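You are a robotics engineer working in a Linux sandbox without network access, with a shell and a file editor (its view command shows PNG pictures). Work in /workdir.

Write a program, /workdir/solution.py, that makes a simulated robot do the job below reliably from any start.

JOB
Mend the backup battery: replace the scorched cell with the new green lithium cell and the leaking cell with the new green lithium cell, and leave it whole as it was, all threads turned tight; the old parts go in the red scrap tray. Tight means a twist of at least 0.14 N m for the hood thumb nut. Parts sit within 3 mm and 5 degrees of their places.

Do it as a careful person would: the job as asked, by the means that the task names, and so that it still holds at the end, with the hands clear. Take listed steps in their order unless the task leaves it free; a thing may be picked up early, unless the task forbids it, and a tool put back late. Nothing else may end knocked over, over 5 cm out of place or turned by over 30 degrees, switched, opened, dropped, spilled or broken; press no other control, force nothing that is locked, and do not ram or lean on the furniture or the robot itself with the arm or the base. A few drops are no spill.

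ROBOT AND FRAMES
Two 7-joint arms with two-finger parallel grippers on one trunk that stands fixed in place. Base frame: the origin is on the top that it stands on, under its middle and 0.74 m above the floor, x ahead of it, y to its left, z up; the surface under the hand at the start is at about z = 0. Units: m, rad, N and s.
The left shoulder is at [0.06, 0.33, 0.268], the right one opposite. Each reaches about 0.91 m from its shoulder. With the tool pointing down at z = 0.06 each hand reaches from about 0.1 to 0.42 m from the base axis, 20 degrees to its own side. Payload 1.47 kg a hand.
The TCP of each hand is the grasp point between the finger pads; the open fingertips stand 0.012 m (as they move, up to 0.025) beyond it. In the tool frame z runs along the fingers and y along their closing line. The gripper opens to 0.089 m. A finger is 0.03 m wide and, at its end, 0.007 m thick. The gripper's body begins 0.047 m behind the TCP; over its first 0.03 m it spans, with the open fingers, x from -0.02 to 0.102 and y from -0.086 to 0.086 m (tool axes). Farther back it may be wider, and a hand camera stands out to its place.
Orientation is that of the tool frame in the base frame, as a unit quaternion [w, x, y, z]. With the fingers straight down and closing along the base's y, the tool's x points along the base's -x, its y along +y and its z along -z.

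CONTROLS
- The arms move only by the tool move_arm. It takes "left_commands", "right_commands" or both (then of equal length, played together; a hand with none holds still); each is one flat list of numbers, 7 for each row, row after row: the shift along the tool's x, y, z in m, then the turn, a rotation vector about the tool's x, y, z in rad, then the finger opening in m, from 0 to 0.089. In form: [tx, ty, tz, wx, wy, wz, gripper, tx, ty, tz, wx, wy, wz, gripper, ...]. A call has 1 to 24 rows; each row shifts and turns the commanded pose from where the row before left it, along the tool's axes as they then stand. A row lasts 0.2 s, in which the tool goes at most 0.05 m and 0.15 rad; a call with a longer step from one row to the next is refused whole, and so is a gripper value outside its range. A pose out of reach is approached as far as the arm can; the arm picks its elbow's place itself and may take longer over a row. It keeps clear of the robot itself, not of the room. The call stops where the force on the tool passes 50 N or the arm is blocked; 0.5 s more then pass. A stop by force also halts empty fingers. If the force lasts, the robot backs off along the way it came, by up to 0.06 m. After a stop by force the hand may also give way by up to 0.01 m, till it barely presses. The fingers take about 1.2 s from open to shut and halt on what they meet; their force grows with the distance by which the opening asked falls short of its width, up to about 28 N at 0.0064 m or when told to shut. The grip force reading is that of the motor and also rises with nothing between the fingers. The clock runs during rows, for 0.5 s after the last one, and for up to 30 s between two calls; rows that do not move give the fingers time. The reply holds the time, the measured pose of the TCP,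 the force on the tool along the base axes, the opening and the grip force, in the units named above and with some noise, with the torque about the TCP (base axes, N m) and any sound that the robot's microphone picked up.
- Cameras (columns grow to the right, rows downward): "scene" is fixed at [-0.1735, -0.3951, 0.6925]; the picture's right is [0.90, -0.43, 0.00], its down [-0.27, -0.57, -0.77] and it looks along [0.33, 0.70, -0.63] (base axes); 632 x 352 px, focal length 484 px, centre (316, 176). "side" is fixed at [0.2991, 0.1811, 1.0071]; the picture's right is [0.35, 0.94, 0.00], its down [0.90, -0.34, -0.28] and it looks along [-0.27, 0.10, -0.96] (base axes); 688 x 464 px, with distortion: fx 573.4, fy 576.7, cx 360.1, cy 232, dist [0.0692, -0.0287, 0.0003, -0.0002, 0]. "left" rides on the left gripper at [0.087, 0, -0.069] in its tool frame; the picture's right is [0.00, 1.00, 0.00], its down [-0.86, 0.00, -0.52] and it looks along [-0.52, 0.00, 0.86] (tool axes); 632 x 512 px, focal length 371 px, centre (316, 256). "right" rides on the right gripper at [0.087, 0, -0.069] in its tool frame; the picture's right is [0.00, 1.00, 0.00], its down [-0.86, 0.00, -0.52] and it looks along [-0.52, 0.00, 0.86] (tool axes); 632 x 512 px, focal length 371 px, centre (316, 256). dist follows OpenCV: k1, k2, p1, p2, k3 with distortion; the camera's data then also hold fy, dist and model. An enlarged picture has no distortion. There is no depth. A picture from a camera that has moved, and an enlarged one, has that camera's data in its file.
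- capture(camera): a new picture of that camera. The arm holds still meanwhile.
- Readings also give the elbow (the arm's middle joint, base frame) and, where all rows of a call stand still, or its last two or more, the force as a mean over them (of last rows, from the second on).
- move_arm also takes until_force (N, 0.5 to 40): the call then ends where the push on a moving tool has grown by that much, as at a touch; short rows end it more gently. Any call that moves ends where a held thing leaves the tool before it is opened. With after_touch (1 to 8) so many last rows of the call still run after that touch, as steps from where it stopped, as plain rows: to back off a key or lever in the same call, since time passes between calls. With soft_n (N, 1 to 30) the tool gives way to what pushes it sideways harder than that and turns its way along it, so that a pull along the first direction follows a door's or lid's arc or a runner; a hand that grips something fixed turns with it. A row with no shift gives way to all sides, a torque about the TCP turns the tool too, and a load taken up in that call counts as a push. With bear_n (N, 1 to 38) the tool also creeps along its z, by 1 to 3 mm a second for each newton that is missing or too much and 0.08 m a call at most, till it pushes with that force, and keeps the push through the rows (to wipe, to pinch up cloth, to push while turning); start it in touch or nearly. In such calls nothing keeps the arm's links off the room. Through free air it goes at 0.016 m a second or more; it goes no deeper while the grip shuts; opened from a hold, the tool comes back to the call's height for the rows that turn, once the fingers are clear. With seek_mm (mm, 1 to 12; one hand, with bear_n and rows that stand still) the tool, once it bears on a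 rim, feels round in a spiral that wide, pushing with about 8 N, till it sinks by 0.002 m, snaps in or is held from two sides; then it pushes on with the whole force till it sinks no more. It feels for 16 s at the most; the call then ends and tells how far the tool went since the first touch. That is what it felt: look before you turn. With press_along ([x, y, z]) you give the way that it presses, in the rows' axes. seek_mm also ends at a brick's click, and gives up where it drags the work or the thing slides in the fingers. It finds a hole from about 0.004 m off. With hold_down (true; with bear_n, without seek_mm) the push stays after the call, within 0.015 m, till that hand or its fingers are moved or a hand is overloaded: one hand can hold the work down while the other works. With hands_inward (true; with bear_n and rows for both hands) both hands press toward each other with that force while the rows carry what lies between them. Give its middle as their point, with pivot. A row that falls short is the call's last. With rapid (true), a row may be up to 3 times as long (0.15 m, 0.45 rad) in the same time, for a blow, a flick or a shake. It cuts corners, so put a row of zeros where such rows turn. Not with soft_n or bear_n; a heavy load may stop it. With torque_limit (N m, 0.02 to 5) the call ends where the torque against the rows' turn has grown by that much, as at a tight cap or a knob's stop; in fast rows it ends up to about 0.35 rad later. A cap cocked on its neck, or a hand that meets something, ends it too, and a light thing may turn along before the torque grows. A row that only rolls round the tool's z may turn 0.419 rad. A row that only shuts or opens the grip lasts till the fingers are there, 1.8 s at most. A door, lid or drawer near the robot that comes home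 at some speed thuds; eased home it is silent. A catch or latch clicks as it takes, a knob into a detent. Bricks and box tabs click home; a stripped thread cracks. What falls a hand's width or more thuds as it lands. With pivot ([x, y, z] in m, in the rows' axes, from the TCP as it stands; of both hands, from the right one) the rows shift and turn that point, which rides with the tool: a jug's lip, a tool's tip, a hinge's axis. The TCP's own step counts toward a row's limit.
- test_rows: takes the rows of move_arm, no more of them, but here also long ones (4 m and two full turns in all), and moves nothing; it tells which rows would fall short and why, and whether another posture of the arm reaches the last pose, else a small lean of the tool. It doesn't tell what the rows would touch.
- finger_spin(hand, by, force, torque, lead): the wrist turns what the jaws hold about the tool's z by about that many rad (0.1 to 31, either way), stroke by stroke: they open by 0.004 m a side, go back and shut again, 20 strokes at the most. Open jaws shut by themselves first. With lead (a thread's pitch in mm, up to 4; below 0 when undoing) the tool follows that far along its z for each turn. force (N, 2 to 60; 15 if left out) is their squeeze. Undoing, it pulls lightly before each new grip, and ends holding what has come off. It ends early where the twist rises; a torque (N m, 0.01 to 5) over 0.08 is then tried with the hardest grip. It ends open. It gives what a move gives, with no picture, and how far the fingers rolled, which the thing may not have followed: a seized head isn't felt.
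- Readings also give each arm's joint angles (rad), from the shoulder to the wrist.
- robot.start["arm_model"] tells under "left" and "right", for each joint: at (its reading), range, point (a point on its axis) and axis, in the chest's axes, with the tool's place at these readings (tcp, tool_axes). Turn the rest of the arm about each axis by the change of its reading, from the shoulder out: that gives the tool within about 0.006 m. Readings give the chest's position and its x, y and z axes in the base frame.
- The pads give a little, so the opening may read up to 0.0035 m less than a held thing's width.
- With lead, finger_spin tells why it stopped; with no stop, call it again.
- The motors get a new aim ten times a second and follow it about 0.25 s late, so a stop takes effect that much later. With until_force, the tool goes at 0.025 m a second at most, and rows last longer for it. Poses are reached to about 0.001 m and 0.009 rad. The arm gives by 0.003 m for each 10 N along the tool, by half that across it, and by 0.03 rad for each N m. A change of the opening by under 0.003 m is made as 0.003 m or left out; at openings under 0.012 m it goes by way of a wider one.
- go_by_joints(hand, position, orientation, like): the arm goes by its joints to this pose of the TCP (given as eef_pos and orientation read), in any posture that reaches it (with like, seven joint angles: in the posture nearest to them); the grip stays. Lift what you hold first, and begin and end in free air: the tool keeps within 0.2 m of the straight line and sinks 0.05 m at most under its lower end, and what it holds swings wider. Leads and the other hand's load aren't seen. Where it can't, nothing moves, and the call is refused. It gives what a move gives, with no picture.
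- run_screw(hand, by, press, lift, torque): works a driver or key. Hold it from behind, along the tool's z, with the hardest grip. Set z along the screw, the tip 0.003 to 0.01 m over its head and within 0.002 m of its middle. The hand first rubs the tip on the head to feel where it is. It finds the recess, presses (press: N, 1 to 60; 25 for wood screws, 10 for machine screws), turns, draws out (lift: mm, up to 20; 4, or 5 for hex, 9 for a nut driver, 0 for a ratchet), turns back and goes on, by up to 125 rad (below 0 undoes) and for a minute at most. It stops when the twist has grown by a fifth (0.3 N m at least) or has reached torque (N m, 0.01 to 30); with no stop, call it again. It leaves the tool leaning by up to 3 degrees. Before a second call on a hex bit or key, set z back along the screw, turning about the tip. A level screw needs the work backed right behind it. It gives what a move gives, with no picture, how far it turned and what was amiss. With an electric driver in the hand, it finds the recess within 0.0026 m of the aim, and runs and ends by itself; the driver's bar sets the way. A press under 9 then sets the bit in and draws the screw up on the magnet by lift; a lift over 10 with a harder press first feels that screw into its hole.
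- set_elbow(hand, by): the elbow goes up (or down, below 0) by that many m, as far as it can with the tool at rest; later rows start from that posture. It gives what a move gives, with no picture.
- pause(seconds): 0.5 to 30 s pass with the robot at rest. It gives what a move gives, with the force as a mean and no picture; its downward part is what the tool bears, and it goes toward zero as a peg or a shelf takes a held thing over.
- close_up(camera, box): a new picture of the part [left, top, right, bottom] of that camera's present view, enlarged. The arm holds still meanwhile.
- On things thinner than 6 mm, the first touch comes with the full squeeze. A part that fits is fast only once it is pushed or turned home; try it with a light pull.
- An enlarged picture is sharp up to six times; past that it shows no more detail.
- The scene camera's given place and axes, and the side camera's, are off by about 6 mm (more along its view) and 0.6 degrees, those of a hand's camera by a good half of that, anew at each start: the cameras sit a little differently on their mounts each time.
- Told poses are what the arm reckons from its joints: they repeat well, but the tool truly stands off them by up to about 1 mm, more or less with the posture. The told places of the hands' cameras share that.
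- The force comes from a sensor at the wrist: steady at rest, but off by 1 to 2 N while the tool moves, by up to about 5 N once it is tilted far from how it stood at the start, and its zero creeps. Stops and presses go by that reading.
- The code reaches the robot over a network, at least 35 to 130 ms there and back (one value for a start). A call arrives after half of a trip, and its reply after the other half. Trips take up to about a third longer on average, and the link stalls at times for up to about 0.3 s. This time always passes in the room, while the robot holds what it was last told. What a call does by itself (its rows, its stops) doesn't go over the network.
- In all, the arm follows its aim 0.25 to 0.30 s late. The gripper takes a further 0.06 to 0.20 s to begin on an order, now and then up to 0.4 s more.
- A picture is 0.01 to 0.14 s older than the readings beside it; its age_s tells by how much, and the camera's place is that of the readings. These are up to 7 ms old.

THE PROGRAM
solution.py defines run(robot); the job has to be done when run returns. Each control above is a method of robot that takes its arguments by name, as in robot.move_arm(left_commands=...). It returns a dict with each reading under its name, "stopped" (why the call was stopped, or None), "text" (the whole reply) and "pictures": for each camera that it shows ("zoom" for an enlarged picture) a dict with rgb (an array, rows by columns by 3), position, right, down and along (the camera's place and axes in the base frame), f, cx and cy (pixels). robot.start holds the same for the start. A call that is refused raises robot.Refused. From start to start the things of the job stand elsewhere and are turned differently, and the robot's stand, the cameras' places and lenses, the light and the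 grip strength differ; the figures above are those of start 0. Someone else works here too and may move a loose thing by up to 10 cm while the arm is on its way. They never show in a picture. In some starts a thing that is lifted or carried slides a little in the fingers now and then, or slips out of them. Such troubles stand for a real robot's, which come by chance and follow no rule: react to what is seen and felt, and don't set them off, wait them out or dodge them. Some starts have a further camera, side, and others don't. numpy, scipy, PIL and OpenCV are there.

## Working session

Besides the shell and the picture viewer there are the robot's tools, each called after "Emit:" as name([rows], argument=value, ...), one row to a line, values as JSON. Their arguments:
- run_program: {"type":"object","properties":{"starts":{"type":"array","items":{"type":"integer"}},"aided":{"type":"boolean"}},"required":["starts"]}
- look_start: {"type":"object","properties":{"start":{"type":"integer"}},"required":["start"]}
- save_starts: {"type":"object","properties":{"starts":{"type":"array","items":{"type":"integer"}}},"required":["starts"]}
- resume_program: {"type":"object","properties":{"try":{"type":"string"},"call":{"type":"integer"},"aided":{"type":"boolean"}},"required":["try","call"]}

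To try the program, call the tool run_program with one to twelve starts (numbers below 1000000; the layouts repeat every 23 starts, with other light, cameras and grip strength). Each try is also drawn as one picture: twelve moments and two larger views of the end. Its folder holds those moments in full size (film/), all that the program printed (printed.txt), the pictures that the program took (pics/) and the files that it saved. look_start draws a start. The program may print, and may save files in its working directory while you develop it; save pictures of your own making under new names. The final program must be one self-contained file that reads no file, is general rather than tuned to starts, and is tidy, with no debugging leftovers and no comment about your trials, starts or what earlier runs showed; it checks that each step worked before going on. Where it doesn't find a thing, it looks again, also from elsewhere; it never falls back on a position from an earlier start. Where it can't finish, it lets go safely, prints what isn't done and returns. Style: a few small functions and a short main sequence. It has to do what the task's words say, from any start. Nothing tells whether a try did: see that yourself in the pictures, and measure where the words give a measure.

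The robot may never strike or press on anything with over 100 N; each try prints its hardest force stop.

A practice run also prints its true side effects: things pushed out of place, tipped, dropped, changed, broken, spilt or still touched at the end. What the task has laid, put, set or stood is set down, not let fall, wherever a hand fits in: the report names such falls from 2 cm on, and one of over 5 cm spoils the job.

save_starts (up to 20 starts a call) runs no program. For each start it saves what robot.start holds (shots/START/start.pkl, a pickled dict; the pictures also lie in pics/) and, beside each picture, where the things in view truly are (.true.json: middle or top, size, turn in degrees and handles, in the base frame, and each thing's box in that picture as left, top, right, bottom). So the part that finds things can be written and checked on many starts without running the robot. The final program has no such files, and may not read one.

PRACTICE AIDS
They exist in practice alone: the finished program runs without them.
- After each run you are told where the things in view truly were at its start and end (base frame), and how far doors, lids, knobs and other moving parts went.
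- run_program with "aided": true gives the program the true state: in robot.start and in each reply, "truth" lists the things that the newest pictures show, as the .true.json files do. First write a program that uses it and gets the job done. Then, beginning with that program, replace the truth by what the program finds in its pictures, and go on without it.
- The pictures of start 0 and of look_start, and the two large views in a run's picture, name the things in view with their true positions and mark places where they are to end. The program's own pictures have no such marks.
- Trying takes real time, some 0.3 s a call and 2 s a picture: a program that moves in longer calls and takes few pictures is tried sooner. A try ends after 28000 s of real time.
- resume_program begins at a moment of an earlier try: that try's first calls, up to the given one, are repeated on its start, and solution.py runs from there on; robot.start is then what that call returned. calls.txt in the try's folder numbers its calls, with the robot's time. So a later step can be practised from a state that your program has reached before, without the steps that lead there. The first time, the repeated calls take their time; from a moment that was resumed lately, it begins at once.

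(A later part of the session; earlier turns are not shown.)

Emit:
run_program(starts=[414,600,601,604,605,609,610,612], aided=true)

```text
start 414: the program ran to its end; ended at 1790 s after 1992 calls; force stops 0; side effects: none; picture: runs/066_start414/film.png
truly, at the start (base frame, m): backup battery base middle [0.161, 0.168, 0.054], turned -100.0 degrees; green lithium cell middle [0.207, 0.379, 0.033], turned 14.0 degrees; green lithium cell middle [0.131, 0.492, 0.033], turned -34.0 degrees; red contact board middle [0.161, 0.168, 0.083], turned -100.0 degrees; grey battery hood middle [0.161, 0.168, 0.082], turned -100.0 degrees; hood thumb nut middle [0.174, 0.241, 0.1], turned -100.0 degrees; hood thumb nut middle [0.148, 0.095, 0.1], turned -100.0 degrees; red scrap tray top [0.232, -0.02, 0.004], turned 86.0 degrees; battery leaflet middle [0.428, 0.209, 0.133], turned -91.0 degrees; blue cloth middle [0.43, 0.525, 0.022], its own corners [[0.35, 0.565, 0.009], [0.375, 0.535, 0.001], [0.477, 0.426, 0.001], [0.423, 0.607, 0.006]], 21% lying open; red scrap tray middle [0.232, -0.02, 0.014], turned -94.0 degrees; teal t-shirt middle [0.479, -0.183, 0.035], its own corners (two of the hem, then the upper outer ends) [[0.56, -0.187, 0.002], [0.484, -0.206, 0.001], [0.463, -0.084, 0.001], [0.54, -0.256, 0.003]], the middle of its top edge [0.387, -0.13, 0.002], 17% lying open; new cell holder middle [0.225, 0.473, 0.01], turned -83.0 degrees; relay box middle [0.228, -0.198, 0.013], turned -90.0 degrees
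truly, at the end (base frame, m): backup battery base middle [0.165, 0.161, 0.054], turned -76.0 degrees; green lithium cell middle [0.176, 0.118, 0.043], turned -45.0 degrees; green lithium cell middle [0.162, 0.176, 0.043], turned 37.0 degrees; grey battery hood middle [0.165, 0.161, 0.082], turned -77.0 degrees; hood thumb nut middle [0.148, 0.233, 0.1], turned 89.0 degrees; hood thumb nut middle [0.183, 0.09, 0.1], turned 84.0 degrees; scorched cell middle [0.233, -0.001, 0.037], turned -90.0 degrees; leaking cell middle [0.257, -0.022, 0.037], turned -60.0 degrees; red scrap tray top [0.232, -0.02, 0.004], turned 86.0 degrees; folded teal t-shirt middle [0.293, -0.411, 0.031], turned -89.0 degrees; folded teal t-shirt middle [0.301, -0.406, 0.01], turned -91.0 degrees; six pole terminal middle [0.188, 0.302, 0.011], turned -92.0 degrees; battery leaflet middle [0.428, 0.209, 0.133], turned -91.0 degrees; red scrap tray middle [0.232, -0.02, 0.014], turned -94.0 degrees; relay box middle [0.228, -0.198, 0.013], turned -90.0 degrees; purple gel jar middle [0.048, -0.098, 0.023], turned -11.0 degrees
battery: there is no clear way down
place new cell: there is no clear way down
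place new cell: the new cell does not go down
SCRAMBLED battery(165,163,53) r197 yaw103; cell(140,444,33) r139 yaw-87; cell(266,385,32) r213 yaw-37;
The battery is mended.

start 600: the program ran to its end; ended at 2000 s after 1662 calls; force stops 0; side effects: none; picture: runs/066_start600/film.png
truly, at the start (base frame, m): backup battery base middle [0.13, 0.164, 0.054], turned -124.0 degrees; green lithium cell middle [0.235, 0.429, 0.033], turned 74.0 degrees; green lithium cell middle [0.25, 0.497, 0.033], turned 134.0 degrees; red contact board middle [0.13, 0.164, 0.083], turned -124.0 degrees; grey battery hood middle [0.13, 0.164, 0.082], turned -124.0 degrees; hood thumb nut middle [0.172, 0.225, 0.1], turned -124.0 degrees; hood thumb nut middle [0.089, 0.103, 0.1], turned -124.0 degrees; red scrap tray top [0.193, -0.03, 0.004], turned 100.0 degrees; battery leaflet middle [0.429, 0.158, 0.133], turned -97.0 degrees; blue cloth middle [0.43, 0.525, 0.022], its own corners [[0.35, 0.565, 0.009], [0.375, 0.535, 0.001], [0.477, 0.426, 0.001], [0.423, 0.607, 0.006]], 21% lying open; teal t-shirt middle [0.479, -0.183, 0.035], its own corners (two of the hem, then the upper outer ends) [[0.56, -0.187, 0.002], [0.484, -0.206, 0.001], [0.463, -0.084, 0.001], [0.54, -0.256, 0.003]], the middle of its top edge [0.387, -0.13, 0.002], 17% lying open; red scrap tray middle [0.193, -0.03, 0.014], turned -80.0 degrees; new cell holder middle [0.166, 0.405, 0.01], turned -68.0 degrees; six pole terminal middle [0.188, 0.302, 0.011], turned -92.0 degrees; purple gel jar middle [0.048, -0.098, 0.023], turned -11.0 degrees
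truly, at the end (base frame, m): backup battery base middle [0.129, 0.201, 0.054], turned -118.0 degrees; green lithium cell middle [0.136, 0.215, 0.043], turned -20.0 degrees; green lithium cell middle [0.108, 0.162, 0.043], turned -110.0 degrees; red contact board middle [0.129, 0.201, 0.083], turned -118.0 degrees; grey battery hood middle [0.129, 0.201, 0.082], turned -118.0 degrees; hood thumb nut middle [0.164, 0.267, 0.1], turned 151.0 degrees; hood thumb nut middle [0.094, 0.136, 0.1], turned -45.0 degrees; scorched cell middle [0.189, -0.011, 0.037], turned -90.0 degrees; leaking cell middle [0.197, -0.05, 0.037], turned -90.0 degrees; red scrap tray top [0.193, -0.03, 0.004], turned 100.0 degrees; folded teal t-shirt middle [0.293, -0.411, 0.031], turned -89.0 degrees; six pole terminal middle [0.188, 0.302, 0.011], turned -92.0 degrees; folded teal t-shirt middle [0.301, -0.406, 0.01], turned -91.0 degrees; battery leaflet middle [0.429, 0.158, 0.133], turned -97.0 degrees; new cell holder middle [0.166, 0.405, 0.01], turned -68.0 degrees; red scrap tray middle [0.193, -0.03, 0.014], turned -80.0 degrees
place new cell: the new cell has left the fingers
SCRAMBLED battery(128,201,53) r145 yaw62; cell(244,448,8) r218 yaw-171; cell(111,498,8) r176 yaw-27;
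mount board: the board has left the fingers
mount board: the arm stopped: stopped in row 9 (left hand): the force on the tool changed by as much as was asked
mount nut: the nut has slid in the fingers
The battery is mended.

start 601: the program ran to its end; ended at 1551 s after 1212 calls; force stops 0; side effects: none; picture: runs/066_start601/film.png
truly, at the start (base frame, m): backup battery base middle [0.317, 0.258, 0.054], turned -94.0 degrees; green lithium cell middle [0.321, 0.303, 0.043], turned -94.0 degrees; green lithium cell middle [0.186, 0.469, 0.039], turned -100.0 degrees; green lithium cell middle [0.316, 0.243, 0.043], turned -94.0 degrees; green lithium cell middle [0.234, 0.374, 0.033], turned -132.0 degrees; red contact board middle [0.317, 0.258, 0.083], turned -94.0 degrees; grey battery hood middle [0.317, 0.258, 0.082], turned -94.0 degrees; hood thumb nut middle [0.323, 0.332, 0.1], turned -94.0 degrees; hood thumb nut middle [0.312, 0.184, 0.1], turned -94.0 degrees; scorched cell middle [0.319, 0.273, 0.043], turned -94.0 degrees; leaking cell middle [0.314, 0.213, 0.043], turned -94.0 degrees; red scrap tray top [0.247, 0.013, 0.004], turned 128.0 degrees; blue cloth middle [0.43, 0.525, 0.022], its own corners [[0.35, 0.564, 0.009], [0.375, 0.535, 0.001], [0.477, 0.426, 0.001], [0.423, 0.607, 0.006]], 21% lying open; battery leaflet middle [0.48, 0.21, 0.133], turned -89.0 degrees; new cell holder middle [0.181, 0.445, 0.01], turned -100.0 degrees; red scrap tray middle [0.247, 0.013, 0.014], turned -52.0 degrees
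truly, at the end (base frame, m): backup battery base middle [0.235, 0.177, 0.054], turned -128.0 degrees; green lithium cell middle [0.263, 0.212, 0.043], turned -128.0 degrees; green lithium cell middle [0.207, 0.141, 0.043], turned -32.0 degrees; green lithium cell middle [0.226, 0.165, 0.043], turned -128.0 degrees; green lithium cell middle [0.244, 0.189, 0.043], turned -175.0 degrees; red contact board middle [0.235, 0.177, 0.083], turned -128.0 degrees; grey battery hood middle [0.235, 0.176, 0.082], turned -128.0 degrees; hood thumb nut middle [0.281, 0.235, 0.1], turned 31.0 degrees; hood thumb nut middle [0.189, 0.119, 0.1], turned -16.0 degrees; folded teal t-shirt middle [0.293, -0.411, 0.031], turned -89.0 degrees; six pole terminal middle [0.188, 0.302, 0.011], turned -92.0 degrees; folded teal t-shirt middle [0.301, -0.406, 0.01], turned -91.0 degrees; battery leaflet middle [0.48, 0.21, 0.133], turned -89.0 degrees; new cell holder middle [0.181, 0.445, 0.01], turned -100.0 degrees; red scrap tray middle [0.247, 0.013, 0.014], turned -52.0 degrees; teal t-shirt middle [0.479, -0.183, 0.035], its own corners (two of the hem, then the upper outer ends) [[0.56, -0.187, 0.002], [0.484, -0.206, 0.001], [0.463, -0.084, 0.001], [0.54, -0.256, 0.003]], the middle of its top edge [0.387, -0.13, 0.002], 17% lying open
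SCRAMBLED battery(235,177,53) r233 yaw52; cell(262,362,9) r205 yaw86; cell(272,455,32) r246 yaw106;
The battery is mended.

start 604: the program ran to its end; ended at 746 s after 582 calls; force stops 0; side effects: none; picture: runs/066_start604/film.png
truly, at the start (base frame, m): backup battery base middle [0.259, 0.248, 0.054], turned -92.0 degrees; green lithium cell middle [0.119, 0.514, 0.009], turned 68.0 degrees; green lithium cell middle [0.227, 0.385, 0.033], turned -119.0 degrees; red contact board middle [0.259, 0.248, 0.083], turned -92.0 degrees; grey battery hood middle [0.259, 0.248, 0.082], turned -92.0 degrees; hood thumb nut middle [0.262, 0.322, 0.1], turned -92.0 degrees; hood thumb nut middle [0.257, 0.174, 0.1], turned -92.0 degrees; red scrap tray top [0.25, 0.061, 0.004], turned -102.0 degrees; battery leaflet middle [0.482, 0.2, 0.133], turned -96.0 degrees; blue cloth middle [0.43, 0.525, 0.022], its own corners [[0.35, 0.565, 0.009], [0.375, 0.535, 0.001], [0.477, 0.426, 0.001], [0.423, 0.607, 0.006]], 21% lying open; red scrap tray middle [0.25, 0.061, 0.014], turned 78.0 degrees; teal t-shirt middle [0.479, -0.183, 0.035], its own corners (two of the hem, then the upper outer ends) [[0.56, -0.187, 0.002], [0.484, -0.206, 0.001], [0.463, -0.084, 0.001], [0.54, -0.256, 0.003]], the middle of its top edge [0.387, -0.13, 0.002], 17% lying open; new cell holder middle [0.169, 0.439, 0.01], turned -107.0 degrees; six pole terminal middle [0.188, 0.302, 0.011], turned -92.0 degrees; relay box middle [0.228, -0.198, 0.013], turned -90.0 degrees
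truly, at the end (base frame, m): backup battery base middle [0.315, 0.236, 0.054], turned -125.0 degrees; green lithium cell middle [0.341, 0.273, 0.043], turned -125.0 degrees; green lithium cell middle [0.233, 0.455, 0.033], turned -45.0 degrees; green lithium cell middle [0.306, 0.224, 0.043], turned -125.0 degrees; green lithium cell middle [0.277, 0.511, 0.033], turned 18.0 degrees; red contact board middle [0.315, 0.236, 0.083], turned -125.0 degrees; grey battery hood middle [0.315, 0.236, 0.082], turned -125.0 degrees; hood thumb nut middle [0.357, 0.296, 0.1], turned -125.0 degrees; hood thumb nut middle [0.272, 0.175, 0.1], turned -125.0 degrees; scorched cell middle [0.323, 0.248, 0.043], turned -125.0 degrees; leaking cell middle [0.289, 0.199, 0.043], turned -125.0 degrees; red scrap tray top [0.25, 0.061, 0.004], turned -102.0 degrees; folded teal t-shirt middle [0.293, -0.411, 0.031], turned -89.0 degrees; relay box middle [0.228, -0.198, 0.013], turned -90.0 degrees; folded teal t-shirt middle [0.301, -0.406, 0.01], turned -91.0 degrees; red scrap tray middle [0.25, 0.061, 0.014], turned 78.0 degrees
SCRAMBLED battery(314,235,54) r271 yaw55; cell(233,455,32) r214 yaw90; cell(278,512,32) r284 yaw150;
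take off nut: there is no room to turn the nut
take off nut: there is no room to turn the nut
take off nut: there is no room to turn the nut
take off nut: there is no room to turn the nut
take off nut: there is no room to turn the nut
take off nut: there is no room to turn the nut
take off nut: there is no room to turn the nut
take off nut: there is no room to turn the nut
Not done: 'take off nut' and the steps after it.

start 605: the program ran to its end; ended at 1869 s after 1979 calls; force stops 0; side effects: none; picture: runs/066_start605/film.png
truly, at the start (base frame, m): backup battery base middle [0.313, 0.306, 0.054], turned -95.0 degrees; green lithium cell middle [0.316, 0.351, 0.043], turned -95.0 degrees; green lithium cell middle [0.259, 0.429, 0.009], turned 127.0 degrees; green lithium cell middle [0.312, 0.291, 0.043], turned -95.0 degrees; green lithium cell middle [0.139, 0.492, 0.033], turned 23.0 degrees; red contact board middle [0.313, 0.306, 0.083], turned -95.0 degrees; grey battery hood middle [0.313, 0.306, 0.082], turned -95.0 degrees; hood thumb nut middle [0.319, 0.38, 0.1], turned -95.0 degrees; hood thumb nut middle [0.307, 0.232, 0.1], turned -95.0 degrees; scorched cell middle [0.314, 0.321, 0.043], turned -95.0 degrees; leaking cell middle [0.309, 0.261, 0.043], turned -95.0 degrees; red scrap tray top [0.247, 0.032, 0.004], turned -19.0 degrees; battery leaflet middle [0.5, 0.192, 0.133], turned -94.0 degrees; red scrap tray middle [0.247, 0.032, 0.014], turned 161.0 degrees; teal t-shirt middle [0.479, -0.183, 0.035], its own corners (two of the hem, then the upper outer ends) [[0.56, -0.187, 0.002], [0.484, -0.206, 0.001], [0.463, -0.084, 0.001], [0.54, -0.256, 0.003]], the middle of its top edge [0.387, -0.13,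 0.002], 17% lying open; blue cloth middle [0.43, 0.525, 0.022], its own corners [[0.35, 0.565, 0.009], [0.375, 0.535, 0.001], [0.477, 0.426, 0.001], [0.423, 0.607, 0.006]], 21% lying open
truly, at the end (base frame, m): backup battery base middle [0.095, 0.177, 0.054], turned -134.0 degrees; green lithium cell middle [0.064, 0.144, 0.043], turned -165.0 degrees; green lithium cell middle [0.106, 0.188, 0.043], turned 121.0 degrees; grey battery hood middle [0.095, 0.177, 0.082], turned -134.0 degrees; hood thumb nut middle [0.147, 0.23, 0.1], turned -3.0 degrees; hood thumb nut middle [0.044, 0.124, 0.1], turned -30.0 degrees; red scrap tray top [0.247, 0.032, 0.004], turned -19.0 degrees; folded teal t-shirt middle [0.293, -0.411, 0.031], turned -89.0 degrees; folded teal t-shirt middle [0.301, -0.406, 0.01], turned -91.0 degrees; six pole terminal middle [0.188, 0.302, 0.011], turned -92.0 degrees; red scrap tray middle [0.247, 0.032, 0.014], turned 161.0 degrees; relay box middle [0.228, -0.198, 0.013], turned -90.0 degrees; purple gel jar middle [0.048, -0.098, 0.023], turned -11.0 degrees; new cell holder middle [0.205, 0.423, 0.01], turned -92.0 degrees; teal t-shirt middle [0.479, -0.183, 0.035], its own corners (two of the hem, then the upper outer ends) [[0.56, -0.187, 0.002], [0.484, -0.206, 0.001], [0.463, -0.084, 0.001], [0.54, -0.256, 0.003]], the middle of its top edge [0.387, -0.13, 0.002], 17% lying open
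place new cell: the new cell is out of reach
place new cell: there is no clear way down
SCRAMBLED battery(94,177,53) r157 yaw46; cell(184,496,9) r207 yaw170; cell(240,515,8) r258 yaw145;
The battery is mended.

start 609: the program ran to its end; ended at 1683 s after 1631 calls; force stops 0; side effects: none; picture: runs/066_start609/film.png
truly, at the start (base frame, m): backup battery base middle [0.191, 0.165, 0.054], turned -95.0 degrees; green lithium cell middle [0.195, 0.21, 0.043], turned -95.0 degrees; green lithium cell middle [0.181, 0.496, 0.033], turned -46.0 degrees; green lithium cell middle [0.19, 0.15, 0.043], turned -95.0 degrees; green lithium cell middle [0.206, 0.443, 0.039], turned -56.0 degrees; red contact board middle [0.191, 0.165, 0.083], turned -95.0 degrees; grey battery hood middle [0.191, 0.165, 0.082], turned -95.0 degrees; hood thumb nut middle [0.198, 0.239, 0.1], turned -95.0 degrees; hood thumb nut middle [0.184, 0.092, 0.1], turned -95.0 degrees; scorched cell middle [0.192, 0.18, 0.043], turned -95.0 degrees; leaking cell middle [0.187, 0.121, 0.043], turned -95.0 degrees; red scrap tray top [0.196, -0.011, 0.004], turned 77.0 degrees; battery leaflet middle [0.472, 0.161, 0.133], turned -104.0 degrees; blue cloth middle [0.43, 0.525, 0.022], its own corners [[0.35, 0.565, 0.009], [0.375, 0.535, 0.001], [0.477, 0.426, 0.001], [0.423, 0.607, 0.006]], 21% lying open; red scrap tray middle [0.196, -0.011, 0.014], turned -103.0 degrees; teal t-shirt middle [0.479, -0.183, 0.035], its own corners (two of the hem, then the upper outer ends) [[0.56, -0.187, 0.002], [0.484, -0.206, 0.001], [0.463, -0.084, 0.001], [0.54, -0.256, 0.003]], the middle of its top edge [0.387, -0.13, 0.002], 17% lying open
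truly, at the end (base frame, m): backup battery base middle [0.289, 0.223, 0.054], turned -110.0 degrees; green lithium cell middle [0.304, 0.266, 0.043], turned -110.0 degrees; green lithium cell middle [0.274, 0.181, 0.043], turned 56.0 degrees; green lithium cell middle [0.284, 0.209, 0.043], turned -110.0 degrees; green lithium cell middle [0.294, 0.237, 0.043], turned -139.0 degrees; red contact board middle [0.289, 0.224, 0.083], turned -110.0 degrees; grey battery hood middle [0.288, 0.223, 0.082], turned -110.0 degrees; hood thumb nut middle [0.314, 0.293, 0.1], turned 6.0 degrees; hood thumb nut middle [0.263, 0.154, 0.1], turned -6.0 degrees; scorched cell middle [0.201, 0.008, 0.037], turned -90.0 degrees; leaking cell middle [0.219, -0.017, 0.037], turned -60.0 degrees; red scrap tray top [0.196, -0.011, 0.004], turned 77.0 degrees; folded teal t-shirt middle [0.293, -0.411, 0.031], turned -89.0 degrees; six pole terminal middle [0.188, 0.302, 0.011], turned -92.0 degrees; folded teal t-shirt middle [0.301, -0.406, 0.01], turned -91.0 degrees; new cell holder middle [0.21, 0.395, 0.01], turned -72.0 degrees
place new cell: the new cell is out of reach
SCRAMBLED battery(288,219,53) r254 yaw71; cell(259,467,9) r241 yaw3; cell(108,477,9) r154 yaw-56;
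The battery is mended.

start 610: the program ran to its end; ended at 1678 s after 1411 calls; force stops 0; side effects: none; picture: runs/066_start610/film.png
truly, at the start (base frame, m): backup battery base middle [0.272, 0.179, 0.054], turned -110.0 degrees; green lithium cell middle [0.287, 0.221, 0.043], turned -110.0 degrees; green lithium cell middle [0.158, 0.46, 0.039], turned 12.0 degrees; green lithium cell middle [0.266, 0.165, 0.043], turned -110.0 degrees; green lithium cell middle [0.237, 0.467, 0.033], turned -37.0 degrees; red contact board middle [0.272, 0.179, 0.083], turned -110.0 degrees; grey battery hood middle [0.272, 0.179, 0.082], turned -110.0 degrees; hood thumb nut middle [0.297, 0.248, 0.1], turned -110.0 degrees; hood thumb nut middle [0.246, 0.11, 0.1], turned -110.0 degrees; scorched cell middle [0.277, 0.193, 0.043], turned -110.0 degrees; leaking cell middle [0.256, 0.137, 0.043], turned -110.0 degrees; red scrap tray top [0.224, -0.002, 0.004], turned 82.0 degrees; blue cloth middle [0.431, 0.525, 0.022], its own corners [[0.35, 0.564, 0.009], [0.375, 0.534, 0.001], [0.477, 0.426, 0.001], [0.423, 0.607, 0.006]], 21% lying open; battery leaflet middle [0.51, 0.18, 0.133], turned -90.0 degrees; new cell holder middle [0.175, 0.425, 0.01], turned -102.0 degrees; red scrap tray middle [0.224, -0.002, 0.014], turned -98.0 degrees
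truly, at the end (base frame, m): backup battery base middle [0.309, 0.29, 0.054], turned -96.0 degrees; green lithium cell middle [0.314, 0.335, 0.043], turned -96.0 degrees; green lithium cell middle [0.305, 0.246, 0.043], turned -156.0 degrees; green lithium cell middle [0.308, 0.275, 0.043], turned -96.0 degrees; green lithium cell middle [0.311, 0.306, 0.043], turned -74.0 degrees; red contact board middle [0.309, 0.291, 0.083], turned -96.0 degrees; grey battery hood middle [0.309, 0.29, 0.082], turned -96.0 degrees; hood thumb nut middle [0.317, 0.364, 0.1], turned 38.0 degrees; hood thumb nut middle [0.302, 0.217, 0.1], turned 39.0 degrees; scorched cell middle [0.226, 0.019, 0.037], turned 90.0 degrees; leaking cell middle [0.247, -0.006, 0.037], turned -60.0 degrees; red scrap tray top [0.224, -0.002, 0.004], turned 82.0 degrees; folded teal t-shirt middle [0.293, -0.411, 0.031], turned -89.0 degrees; six pole terminal middle [0.188, 0.302, 0.011], turned -92.0 degrees; folded teal t-shirt middle [0.301, -0.406, 0.01], turned -91.0 degrees; new cell holder middle [0.118, 0.382, 0.01], turned -62.0 degrees
place new cell: the arm stopped: stopped in row 2 (left hand): the force on the tool changed by as much as was asked
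place new cell: there is no clear way down
place new cell: there is no clear way down
SCRAMBLED battery(309,287,53) r253 yaw84; cell(217,459,32) r203 yaw129; cell(264,483,8) r255 yaw-102;
The battery is mended.

start 612: the program ran to its end; ended at 1733 s after 1629 calls; force stops 0; side effects: none; picture: runs/066_start612/film.png
truly, at the start (base frame, m): backup battery base middle [0.222, 0.178, 0.054], turned -64.0 degrees; green lithium cell middle [0.202, 0.219, 0.043], turned -64.0 degrees; green lithium cell middle [0.153, 0.416, 0.039], turned 163.0 degrees; green lithium cell middle [0.229, 0.165, 0.043], turned -64.0 degrees; green lithium cell middle [0.238, 0.422, 0.033], turned -40.0 degrees; grey battery hood middle [0.222, 0.178, 0.082], turned -64.0 degrees; hood thumb nut middle [0.189, 0.245, 0.1], turned -64.0 degrees; hood thumb nut middle [0.255, 0.112, 0.1], turned -64.0 degrees; scorched cell middle [0.215, 0.192, 0.043], turned -64.0 degrees; leaking cell middle [0.242, 0.138, 0.043], turned -64.0 degrees; red scrap tray top [0.21, -0.031, 0.004], turned 68.0 degrees; battery leaflet middle [0.467, 0.191, 0.133], turned -90.0 degrees; teal t-shirt middle [0.479, -0.183, 0.035], its own corners (two of the hem, then the upper outer ends) [[0.56, -0.187, 0.002], [0.484, -0.206, 0.001], [0.463, -0.084, 0.001], [0.54, -0.256, 0.003]], the middle of its top edge [0.387, -0.13, 0.002], 17% lying open; red scrap tray middle [0.21, -0.031, 0.014], turned -112.0 degrees; relay box middle [0.228, -0.198, 0.013], turned -90.0 degrees; orange key switch middle [0.191, 0.969, 0.017], turned -90.0 degrees
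truly, at the end (base frame, m): backup battery base middle [0.291, 0.188, 0.054], turned -106.0 degrees; green lithium cell middle [0.294, 0.203, 0.043], turned -91.0 degrees; green lithium cell middle [0.278, 0.144, 0.043], turned 44.0 degrees; red contact board middle [0.291, 0.187, 0.083], turned -106.0 degrees; grey battery hood middle [0.291, 0.187, 0.082], turned -106.0 degrees; hood thumb nut middle [0.31, 0.259, 0.1], turned -156.0 degrees; hood thumb nut middle [0.271, 0.117, 0.1], turned 13.0 degrees; scorched cell middle [0.187, -0.022, 0.037], turned -90.0 degrees; leaking cell middle [0.204, -0.05, 0.037], turned -59.0 degrees; red scrap tray top [0.21, -0.031, 0.004], turned 68.0 degrees; battery leaflet middle [0.467, 0.191, 0.133], turned -90.0 degrees; folded teal t-shirt middle [0.293, -0.411, 0.031], turned -89.0 degrees; folded teal t-shirt middle [0.301, -0.406, 0.01], turned -91.0 degrees; six pole terminal middle [0.188, 0.302, 0.011], turned -92.0 degrees; new cell holder middle [0.177, 0.408, 0.01], turned -85.0 degrees; relay box middle [0.228, -0.198, 0.013], turned -90.0 degrees
SCRAMBLED battery(290,188,54) r270 yaw74; cell(126,504,8) r186 yaw156; cell(250,328,9) r190 yaw46;
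stand up spares: the new cell is not where it should be
The battery is mended.
```

```bash
cd /workdir && cat src/e_job.py && tail -40 runs/066_start604/log.txt
```

```text
def stroke(worker, nut):
    """The widest clear stroke round a nut, as the tool's pose at its start and the angle to turn."""
    point, step = nut.pose[:3, 3] + (0, 0, nut.hold + PAD), np.pi / 12
    poses = {k: tool_pose(point, bearing(point) - k * step) for k in range(3, 22)}
    clear = {k for k, pose in poses.items() if worker.bench.overlap(worker.hand(), [pose], 0.008, nut)[0] <= 0}
    spans = [range(low, low + count + 1) for count in (12, 10, 8, 6, 4)
             for low in sorted(clear, key=lambda low: abs(low + count / 2 - 12))]
    for span in filter(clear.issuperset, spans):
        way = worker.path(poses[span[0]], nut)
        if way and worker.arm.reaches(way + [poses[k] for k in span[2::2]]):
            return poses[span[0]], (len(span) - 1) * step
    raise Trouble("there is no room to turn the nut")


def reach_nut(worker, nut):
    """Brings the open fingers round a nut, at the start of a stroke; returns that pose and the stroke's angle."""
    worker.arm.fingers(nut.width + SPARE)
    worker.locate(nut, stroke(worker, nut)[0])
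    start, angle = stroke(worker, nut)
    worker.reach(nut, start)
    return start, angle


def wind_to(worker, nut, start, angle):
    """Opens the fingers and rolls them to that angle of the stroke, at the nut's present height."""
    arm = worker.arm
    arm.fingers(nut.width + 0.01)
    roll(worker, wrist_roll(start) + angle - wrist_roll(arm.aim))
    goal = start @ turn(z=angle)
    goal[2, 3] = nut.pose[2, 3] + nut.hold + PAD
    worker.follow([goal])


def roll(worker, angle, **limit):
    """Rolls the wrist; tells whether the torque limit ended it."""
    count = int(abs(angle) / 0.4) + 1
    stop = worker.arm.send([np.r_[np.zeros(5), angle / count]] * count, **limit)
    if stop and "torque grew" not in stop:
        raise Trouble(f"the wrist stopped: {stop}")
    return bool(stop)


def advance(nut, angle):
    """Follows the nut along its thread."""
    rise = np.clip(nut.seat[2, 3] - angle * PITCH / (2 * np.pi), NUT_TOP, NUT_TOP + THREAD) - nut.seat[2, 3]
    nut.seat, nut.pose = shift(z=rise) @ nut.seat, shift(z=rise) @ nut.pose


def unscrew(worker, nut):
    start, angle = reach_nut(worker, nut)
    turns = (NUT_TOP + THREAD - nut.seat[2, 3]) / PITCH + 1.2
    for _ in range(int(turns * 2 * np.pi / angle) + 1):
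        wind_to(worker, nut, start, angle)
        worker.shut_on(nut)
        roll(worker, -angle)
        advance(nut, -angle)
    wind_to(worker, nut, start, angle / 2)
    worker.take(nut)


def pull_tight(worker, nut, start, angle, wanted):
    """Turns the nut on in small steps; tells whether two in a row met the wanted twist."""
    wind_to(worker, nut, start, 0)
    empty, twists = worker.arm.felt()[5], [0, 0]
    worker.shut_on(nut)
    while min(twists[-2:]) < wanted and 0.075 * (len(twists) - 2) < min(angle, 1.5):
        roll(worker, 0.075)
        twists.append(worker.arm.read("ft_torque")[2] - empty)
    note("   twists", np.array(twists[2:]))
    return min(twists[-2:]) >= wanted


def tighten(worker, nut):
    start, angle = reach_nut(worker, nut)
    wanted, tight = 0.22, False
    for _ in range(int(10 * 2 * np.pi / angle)):
        wind_to(worker, nut, start, 0)
        worker.shut_on(nut)
        seated = roll(worker, angle, torque_limit=0.12)
        advance(nut, wrist_roll(worker.arm.aim) - wrist_roll(start))
        if seated:
            tight, wanted = pull_tight(worker, nut, start, angle, wanted), max(0.18, wanted - 0.01)
        if tight:
            break
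    worker.arm.fingers(nut.width + SPARE)
    worker.rise(0.04)
    if not tight:
        raise Trouble("the nut does not get tight")
    nut.seat[2, 3] = NUT_TOP
    worker.locate(nut, start)
    if not worker.bench.seated(nut):
        raise Trouble("the nut is not down")


def turn_over(worker):
    """Lets the right hand roll the held hood or board right side up, and takes it back by its top."""
    part, right = worker.held, worker.right
    goals = spins(shift(0.3, 0.27, 0.3) @ turn(z=np.pi / 2) @ part.flipped, 2)
    offer = max((goal @ inv(worker.grip) for goal in goals), key=lambda tool: tool[1, 0])
    worker.approach(offer)
    worker.follow([offer])
    worker.check_grip()
    part.pose, rest, joints = worker.arm.pose() @ worker.grip, right.aim, right.read("joint angles")
    middle = apply(part.pose, np.array([0, 0, -0.008 * (part.kind == "hood")]))
    end = tool_pose(middle - (0, part.high[0], 0), -np.pi / 2, -np.pi / 2)
    way = [end @ shift(z=-0.06), end, end @ turn(z=np.pi / 2), end @ turn(z=np.pi)]
    if not right.reaches(way):
        way[2] = end @ turn(z=-np.pi / 2)
    try:
        if not right.reaches(way) or right.move(way[:2], until_force=10) or right.fingers(0.0) < 0.03:
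            raise Trouble(f"the right hand cannot take the {part.kind}")
        worker.let_go(0.07)
        right.move(way[2:])
        rolled = right.pose() @ inv(end) @ part.pose
        part.pose = fit(part.marks, [worker.view()], rolled, (0.008, 0.005, 0.008, 0.2, 0.1, 0.1), 2000)[0]
        note("   rolled", to_step(inv(rolled) @ part.pose) * 1000)
        worker.arm.fingers(part.width + SPARE)
        worker.follow([max(grasps(part, part.pose)[:2], key=lambda tool: tool[1, 0])], until_force=5)
        worker.shut_on(part)
    finally:
        right.fingers(WIDE)
        right.move([right.aim @ shift(z=-0.08)])
        right.take_posture(rest, joints)
    worker.take(part)


def ways_out(worker, part):
    """Level steps over free bench that bring a part to where the hand has room for it, the roomiest first."""
    body, heights, tools = apply(part.pose, part.body), worker.bench.heights(part, 0.004), np.array(grasps(part, part.pose)[::5])
    steps = np.vstack([circle(length, count=16 if part.round else 4)[:, :3] for length in (0.025, 0.05, 0.08)])
    steps = apply(turn(z=yaw_of(part.pose)), steps)
    swept = body + np.linspace(0 * steps, steps, 6)[:, :, None]
    blocked = (heights[worker.bench.room.cells(swept)] > body[:, 2].min() + 0.004).sum(2)
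    steps = steps[blocked.max(0) <= blocked[0] + 0.005 * len(body)]
    worker.arm.opening = part.width + SPARE
    room = np.array([worker.has_room(shift(*step) @ tools, part, 0.004).mean() * rng.uniform(0.8, 1) for step in steps])
    return [steps[i] for i in np.argsort(-room) if room[i] > 0 and body[:, 2].max() < 0.045]


def fingertip_ways(part, step):
    """Tool poses along a push from behind the part, or along a roll under the fingertips; and which of the two it is."""
    middle, ahead = part.middle(part.pose), step / norm(step)
    behind = ahead * (((apply(part.pose, part.body) - middle) @ ahead).min() - 0.02)
    lines = [(np.linspace(behind, behind + step + 0.012 * ahead, 5), False)]
    if part.round and abs(part.pose[2, 2]) < 0.3 and abs(part.pose[:3, 2] @ ahead) < 0.4:
        lines.append((np.linspace(0, 0.04 * ahead, 5) + (0, 0, 0.008 + part.width / 2), True))
    yaws = np.arctan2(step[1], step[0]) + np.arange(8) * np.pi / 4
    for (line, rolls), tilt, yaw in itertools.product(lines, (0, 0.28, -0.28, 0.5, -0.5, -0.9), yaws):
        yield np.array([tool_pose(middle + place, yaw, tilt) @ shift(z=-finger_reach(0)) for place in line]), rolls


def nudge(worker, part):
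    """Gets a low part out of a tight spot with the shut fingertips."""
    arm, steps = worker.arm, ways_out(worker, part)
    worker.rise(0.03)
    arm.fingers(0.0)
    for way, rolls in (found for step in steps for found in fingertip_ways(part, step)):
        path = worker.has_room(way, part, 0.002).all() and worker.path(way[0], part)
        if path and arm.reaches(path + [shift(z=-0.012 * rolls) @ way[0], way[-1]]):
            worker.descend(way[0], part)
            press = {"bear_n": 4, "press_along": (-arm.aim[2, :3]).tolist()} if rolls else {"until_force": 3}
            arm.send([np.zeros(6)] * 6 * rolls, 1.0, **press)
            arm.move([way[-1] @ inv(way[0]) @ arm.aim], 0.004, 1.0, **press)
            worker.rise(0.04)
            part.lose()
            return worker.survey()
    raise OutOfReach(f"the {part.kind} is out of reach")


def set_aside(worker, part):
    try:
        worker.pick(part)
    except OutOfReach:
        return nudge(worker, part)
    if not part.round and worker.grip[2, 2] > 0:
        turn_over(worker)
    worker.park()


def stand_ready(worker, part):
    """Sees to it that a loose part stands upright where the hand can take it from straight above."""
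    def plain(tool):
        upright = tool[2, 2] < -0.999 and part.pose[2, 2] > 0.999
        return upright and worker.margin > 0 and radius(tool[:3, 3], part.pose[:2, 3]) < 0.008

    for _ in range(10):
        if part.mounted or worker.choose(part, plain) is not None:
            return
        set_aside(worker, part)
    raise OutOfReach(f"the {part.kind} cannot be stood up")


def stand_up_spares(worker):
    """Prepares the new cells while the bench is still empty, as far as they are in reach."""
    for cell in sorted(worker.bench.spares, key=lambda cell: worker.choose(cell) is None) * 2:
        with contextlib.suppress(OutOfReach):
            stand_ready(worker, cell)


def next_spare(bench):
    """The new cell to go in next: one that stands ready, if there is one."""
    return min((cell for cell in bench.spares if cell.seat is None), key=lambda cell: cell.pose is None or cell.pose[2, 2] < 0.7)


def take_off(worker, part):
    if part.kind == "nut" and part.mounted:
        make_room(worker)
        unscrew(worker, part)
        worker.park()
    else:
        set_aside(worker, part)
    stand_ready(worker, part)


def mount(worker, part):
    battery = worker.bench.battery
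    if part.mounted:
        worker.locate(part, grasps(part, part.pose)[0])
        if part.kind == "nut" or worker.bench.seated(part):
            return
    stand_ready(worker, part)
    worker.pick(part, lambda tool: part.pose[2, 2] > 0.999
                and (part.round or worker.path(battery.pose @ part.seat @ inv(part.pose) @ tool, battery)))
    goals = spins(battery.pose @ part.seat, {"nut": 12, "new cell": 2}.get(part.kind, 1))
    goal = worker.reachable([sorted(goals, key=lambda goal: awkwardness(goal @ inv(worker.grip)))])
    seat = inv(battery.pose) @ goal
    worker.locate(battery, goal @ inv(worker.grip))
    if worker.check_grip() and part.round:
        raise Trouble(f"the {part.kind} has slid in the fingers")
    worker.put(battery.pose @ seat, seated=True)
    if not worker.bench.seated(part):
        raise Trouble(f"the {part.kind} is not in its seat")


def scrap(worker, cell):
    bench, tray = worker.bench, worker.bench.tray

    def scrapped():
        return cell.pose is not None and tray.covers(cell.middle(cell.pose) * (1, 1, 0.3))

    def place():
        heights = bench.heights(cell, 0.016)
        spots = apply(tray.pose, np.array([(0, 0.025, 0), (0, -0.025, 0), (0.02, 0, 0), (-0.02, 0, 0)]))
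        goals = [goal for spot in sorted(spots, key=radius) if heights[bench.room.cells(spot)] < 0.01
                 for goal in spins(shift(*spot[:2], 0.004) @ cell.upright, 12)]
        return worker.reachable([sorted(goals, key=lambda goal: awkwardness(goal @ inv(worker.grip)) // 0.6)])

    if tray.pose is None:
        raise Trouble("the tray is not to be seen")
    if not scrapped():
        stand_ready(worker, cell)
        worker.pick(cell)
        worker.locate(tray, place() @ inv(worker.grip))
        worker.check_grip()
        worker.put(place())
        bench.check(cell, worker.locate(tray, worker.arm.aim))
    if not scrapped():
        raise Trouble("the old cell is not in the tray")


def find_bad_cells(worker):
    """The scorched and the leaking cell: their rings are black and rust-coloured instead of white."""
    battery, cells = worker.bench.battery, worker.bench.cells
    worker.arm.fingers(WIDE)
    frames = sorted(spins(battery.pose, 2), key=awkwardness)
    spots = [frame @ tool_pose((0.02, y, z), 0) for z in (0.18, 0.24) for frame in frames for y in (0.03, -0.03)]
    views = worker.views_from(spots, 2)
    worker.bench.check(battery, views)
    rings = [np.vstack([view.sample(apply(cell.pose, circle(0.0054)[:, :3])) for view in views]) for cell in cells]
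    if max(np.isnan(ring).mean() for ring in rings) > 0.6:
        raise Trouble("not all cells are in view")
    red, yellow, light = np.nanmedian(rings, 1).T
    note("rings", red + yellow, light, np.isnan(rings).mean((1, 2)))
    rusty = red + yellow > 0.7
    order = [i for i in np.argsort(light) if not rusty[i]]
    if len(order) != 3 or light[order[1]] - light[order[0]] < 0.5:
        raise Trouble("the bad cells cannot be told from the good ones")
    return cells[order[0]], cells[rusty.argmax()]


def cramped(pose, margin):
    nuts = apply(pose, np.array([(-STUD, 0, 0), (STUD, 0, 0)]))
    return radius(nuts).min() < 0.17 + margin or radius(nuts, MAST).min() < 0.125 + margin


def make_room(worker):
    """Moves the whole battery out a little if it stands too near the robot for the hand to turn the nuts."""
    bench, battery = worker.bench, worker.bench.battery
    if all(nut.mounted for nut in bench.nuts) and cramped(battery.pose, 0):
        worker.pick(battery)
        if bench.home is None:
            bench.home = battery.pose @ shift(z=-battery.pose[2, 3])
        worker.park(lambda goal: not cramped(goal, 0.015) and goal[:3, 0] @ bench.home[:3, 0] > 0.85)


def put_back(worker):
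    battery, home = worker.bench.battery, worker.bench.home
    if home is not None and norm(battery.pose[:2, 3] - home[:2, 3]) > 0.015:
        worker.pick(battery, lambda tool: worker.path(home @ inv(battery.pose) @ tool, battery))
        worker.approach(home @ inv(worker.grip))
        worker.check_grip()
        worker.put(home)


def free_hand(worker):
    """Sets down what the hand still holds, and lifts the open fingers clear."""
    if worker.held and worker.arm.fingers(0.0) > 0.006:
        worker.bench.room.stamp(apply(worker.arm.pose(), worker.load()) * (1, 1, 0.5), worker.bench.room.heights)
        worker.rise(0.035)
        worker.park()
    else:
        if worker.held:
            worker.held.lose()
        worker.held = None
        if worker.arm.opening == 0:
            worker.arm.fingers(min(WIDE, worker.arm.read("gripper_width") + SPARE))
        worker.rise(0.04)


def attempt(worker, step, *things):
    """Does a step; after a mishap it takes stock and tries again."""
    what = " ".join([step.__name__.replace("_", " "), *(thing.kind for thing in things if isinstance(thing, Part))])
    for count in range(8):
        note("=====", what, count, tag=what)
        try:
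            if count:
                free_hand(worker)
                worker.survey()
            return step(worker, *things)
        except Exception as trouble:
            print(f"{what}: {trouble}")
            if worker.held and count:
                worker.held.lost = True
            note("TROUBLE", trouble, "" if isinstance(trouble, Trouble) else __import__("traceback").format_exc())
    raise Trouble(what)


def clear_right_arm(worker):
    """Takes the right hand to the side, with the elbow set upright first so that it does not swing out."""
    right = worker.right
    right.move([shift(z=0.36 - right.aim[2, 3]) @ right.aim])
    right.take_posture(right.aim, [0.7, 0.1, 0, 1.7, 0, 1.4, -2.3])
    if right.move([tool_pose((0.36, -0.2, 0.36), -0.6), tool_pose((0.32, -0.42, 0.36), -1.57)]):
        raise Trouble("clear the right arm")


def mend(worker):
    bench = worker.bench
    clear_right_arm(worker)
    attempt(worker, Worker.survey)
    attempt(worker, stand_up_spares)
    for part in (*bench.nuts, bench.hood, bench.board):
        attempt(worker, take_off, part)
    for old in attempt(worker, find_bad_cells):
        attempt(worker, scrap, old)
        new = next_spare(bench)
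        new.seat, old.seat = old.seat, None
        attempt(worker, mount, new)
    for part in (bench.board, bench.hood):
        attempt(worker, mount, part)
    for nut in bench.nuts:
        attempt(worker, mount, nut)
        attempt(worker, tighten, nut)
    attempt(worker, put_back)


def run(robot):
    worker = Worker(robot)
    try:
        mend(worker)
        print("The battery is mended.")
    except Trouble as trouble:
        print(f"Not done: '{trouble}' and the steps after it.")
            free_hand(worker)
        if worker.held:
            worker.arm.move([shift(z=-0.3) @ worker.arm.aim], pace=0.005, until_force=4)
            worker.arm.fingers(worker.held.span(worker.grip) + SPARE)
    worker.arm.move([shift(z=HIGH - worker.arm.aim[2, 3]) @ worker.arm.aim])
confirm new cell 0.499 [0.0597 -0.1236 0.1379] [0.2333 0.4550 0.0652] 158.679
#542 692/453 move l 1  p [0.268, -0.1055, 0.3396] F [0.3, -0.1, 0.5] Tz -0.02 w 0.0379 J [0.7, 0.0, 0.5, 1.7, -0.0, 1.4, -0.3] 
TROUBLE there is no room to turn the nut 
===== take off nut 7 @542
#543 695/454 move l 5 {'until_force': 12} p [0.2679, -0.1055, 0.3792] F [0.1, 0.6, 0.6] Tz -0.02 w 0.0379 J [0.7, 0.0, 0.5, 1.6, -0.0, 1.5, -0.3] 
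#544 696/454 move l 1  p [0.268, -0.1055, 0.3795] F [0.5, 0.3, 0.2] Tz -0.02 w 0.0379 J [0.7, 0.0, 0.5, 1.6, -0.0, 1.5, -0.3] 
#545 697/455 move l 1  p [0.268, -0.1055, 0.3795] F [0.2, 0.4, 0.3] Tz -0.02 w 0.0379 J [0.7, 0.0, 0.5, 1.6, -0.0, 1.5, -0.3] 
#546 698/455 move l 1  p [0.2681, -0.1055, 0.3794] F [0.3, 0.3, 0.2] Tz -0.02 w 0.0888 J [0.7, 0.0, 0.5, 1.6, -0.0, 1.5, -0.3] 
#548 704/457 move l 24  p [0.2537, 0.3716, 0.38] F [0.2, -0.1, 0.5] Tz -0.01 w 0.0888 J [-0.2, -0.9, -0.0, 2.3, -0.0, 1.8, 0.8] 
#549 706/458 move l 10  p [0.2386, 0.533, 0.3415] F [0.4, 0.3, 0.3] Tz -0.02 w 0.0888 J [-0.5, -0.7, -0.2, 2.3, -0.1, 1.5, 1.3] 
#550 capture
#552 710/460 move l 14  p [0.2968, 0.2666, 0.3403] F [0.4, 0.5, 0.6] Tz -0.02 w 0.0888 J [-0.3, -0.9, 0.3, 2.4, 0.2, 1.6, 1.6] 
#553 capture
#555 712/461 move l 7  p [0.2829, 0.0549, 0.341] F [0.2, 0.3, 0.5] Tz -0.01 w 0.0888 J [-0.1, -0.6, 0.7, 2.1, 0.4, 1.5, 1.7] 
#556 714/462 set_ l 0 {'by': 0.3} p [0.2826, 0.0551, 0.3406] F [0.5, 0.0, 0.6] Tz -0.03 w 0.0888 J [0.4, -0.5, 0.4, 2.1, 0.2, 1.4, 2.0] 
#557 capture
#559 717/463 move l 12  p [0.2938, -0.1583, 0.3409] F [0.1, 0.2, 0.6] Tz -0.02 w 0.0888 J [0.6, 0.3, 0.6, 1.4, -0.1, 1.5, 1.3] 
#560 718/463 set_ l 0 {'by': 0.3} p [0.294, -0.1579, 0.3409] F [0.3, 0.3, 0.7] Tz -0.01 w 0.0888 J [0.6, 0.3, 0.6, 1.4, -0.1, 1.5, 1.3] 
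#561 capture
#563 720/465 move l 7  p [0.3881, 0.0318, 0.34] F [0.5, 0.3, 0.5] Tz -0.02 w 0.0888 J [0.3, -0.1, 0.4, 1.9, 0.1, 1.4, 0.8] 
#564 capture
#566 724/466 move l 12  p [0.4598, 0.2483, 0.3396] F [0.7, 0.0, 0.6] Tz -0.01 w 0.0888 J [0.1, -0.2, 0.0, 2.0, 0.0, 1.4, 0.3] 
#567 capture
#569 727/468 move l 8  p [0.3689, 0.4953, 0.34] F [0.7, 0.0, 0.4] Tz -0.02 w 0.0888 J [-0.0, -0.5, -0.4, 2.1, -0.2, 1.4, -0.2] 
#570 capture
#572 731/470 move l 16  p [0.2841, 0.3645, 0.3399] F [0.3, 0.2, 0.5] Tz -0.02 w 0.0888 J [0.4, -0.9, -0.3, 2.4, -0.3, 1.7, -1.3] 
#573 capture
#575 735/472 move l 12  p [0.2752, 0.126, 0.3396] F [0.4, 0.3, 0.5] Tz -0.01 w 0.0888 J [0.6, -0.6, 0.1, 2.3, 0.1, 1.5, -0.9] 
#576 capture
#578 738/474 move l 12  p [0.267, -0.1149, 0.3392] F [0.3, 0.3, 0.7] Tz -0.02 w 0.0888 J [0.7, 0.0, 0.4, 1.7, -0.0, 1.4, -0.5] 
#579 capture
confirm battery 0.569 [0.0303 -0.0265 0.0624] [0.3145 0.2356 0.0003] -125.133
confirm tray 0.770 [-0.1556 -0.0533 -0.0331] [0.2504 0.0604 0.0267] -101.422
confirm holder 0.676 [0.2335 -0.1028 -0.0033] [0.1696 0.4386 0.0184] 73.468
confirm new cell 0.506 [0.0864 -0.0691 0.0795] [0.2776 0.5111 0.0651] -30.702
confirm new cell 0.505 [0.0516 -0.0237 0.1076] [0.2333 0.4550 0.0653] 158.679
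#580 743/478 move l 1  p [0.2671, -0.1146, 0.3392] F [0.4, 0.4, 0.6] Tz -0.02 w 0.0379 J [0.7, 0.0, 0.4, 1.7, -0.0, 1.4, -0.5] 
TROUBLE there is no room to turn the nut 
#581 745/479 move l 5 {'until_force': 12} p [0.2675, -0.1147, 0.3795] F [0.0, 0.4, 0.7] Tz -0.03 w 0.0379 J [0.7, 0.1, 0.4, 1.5, -0.0, 1.5, -0.5] 
#582 746/479 move l 1  p [0.267, -0.1151, 0.3411] F [0.2, 0.4, 0.5] Tz -0.02 w 0.0379 J [0.7, 0.0, 0.4, 1.7, -0.0, 1.4, -0.5] 
```

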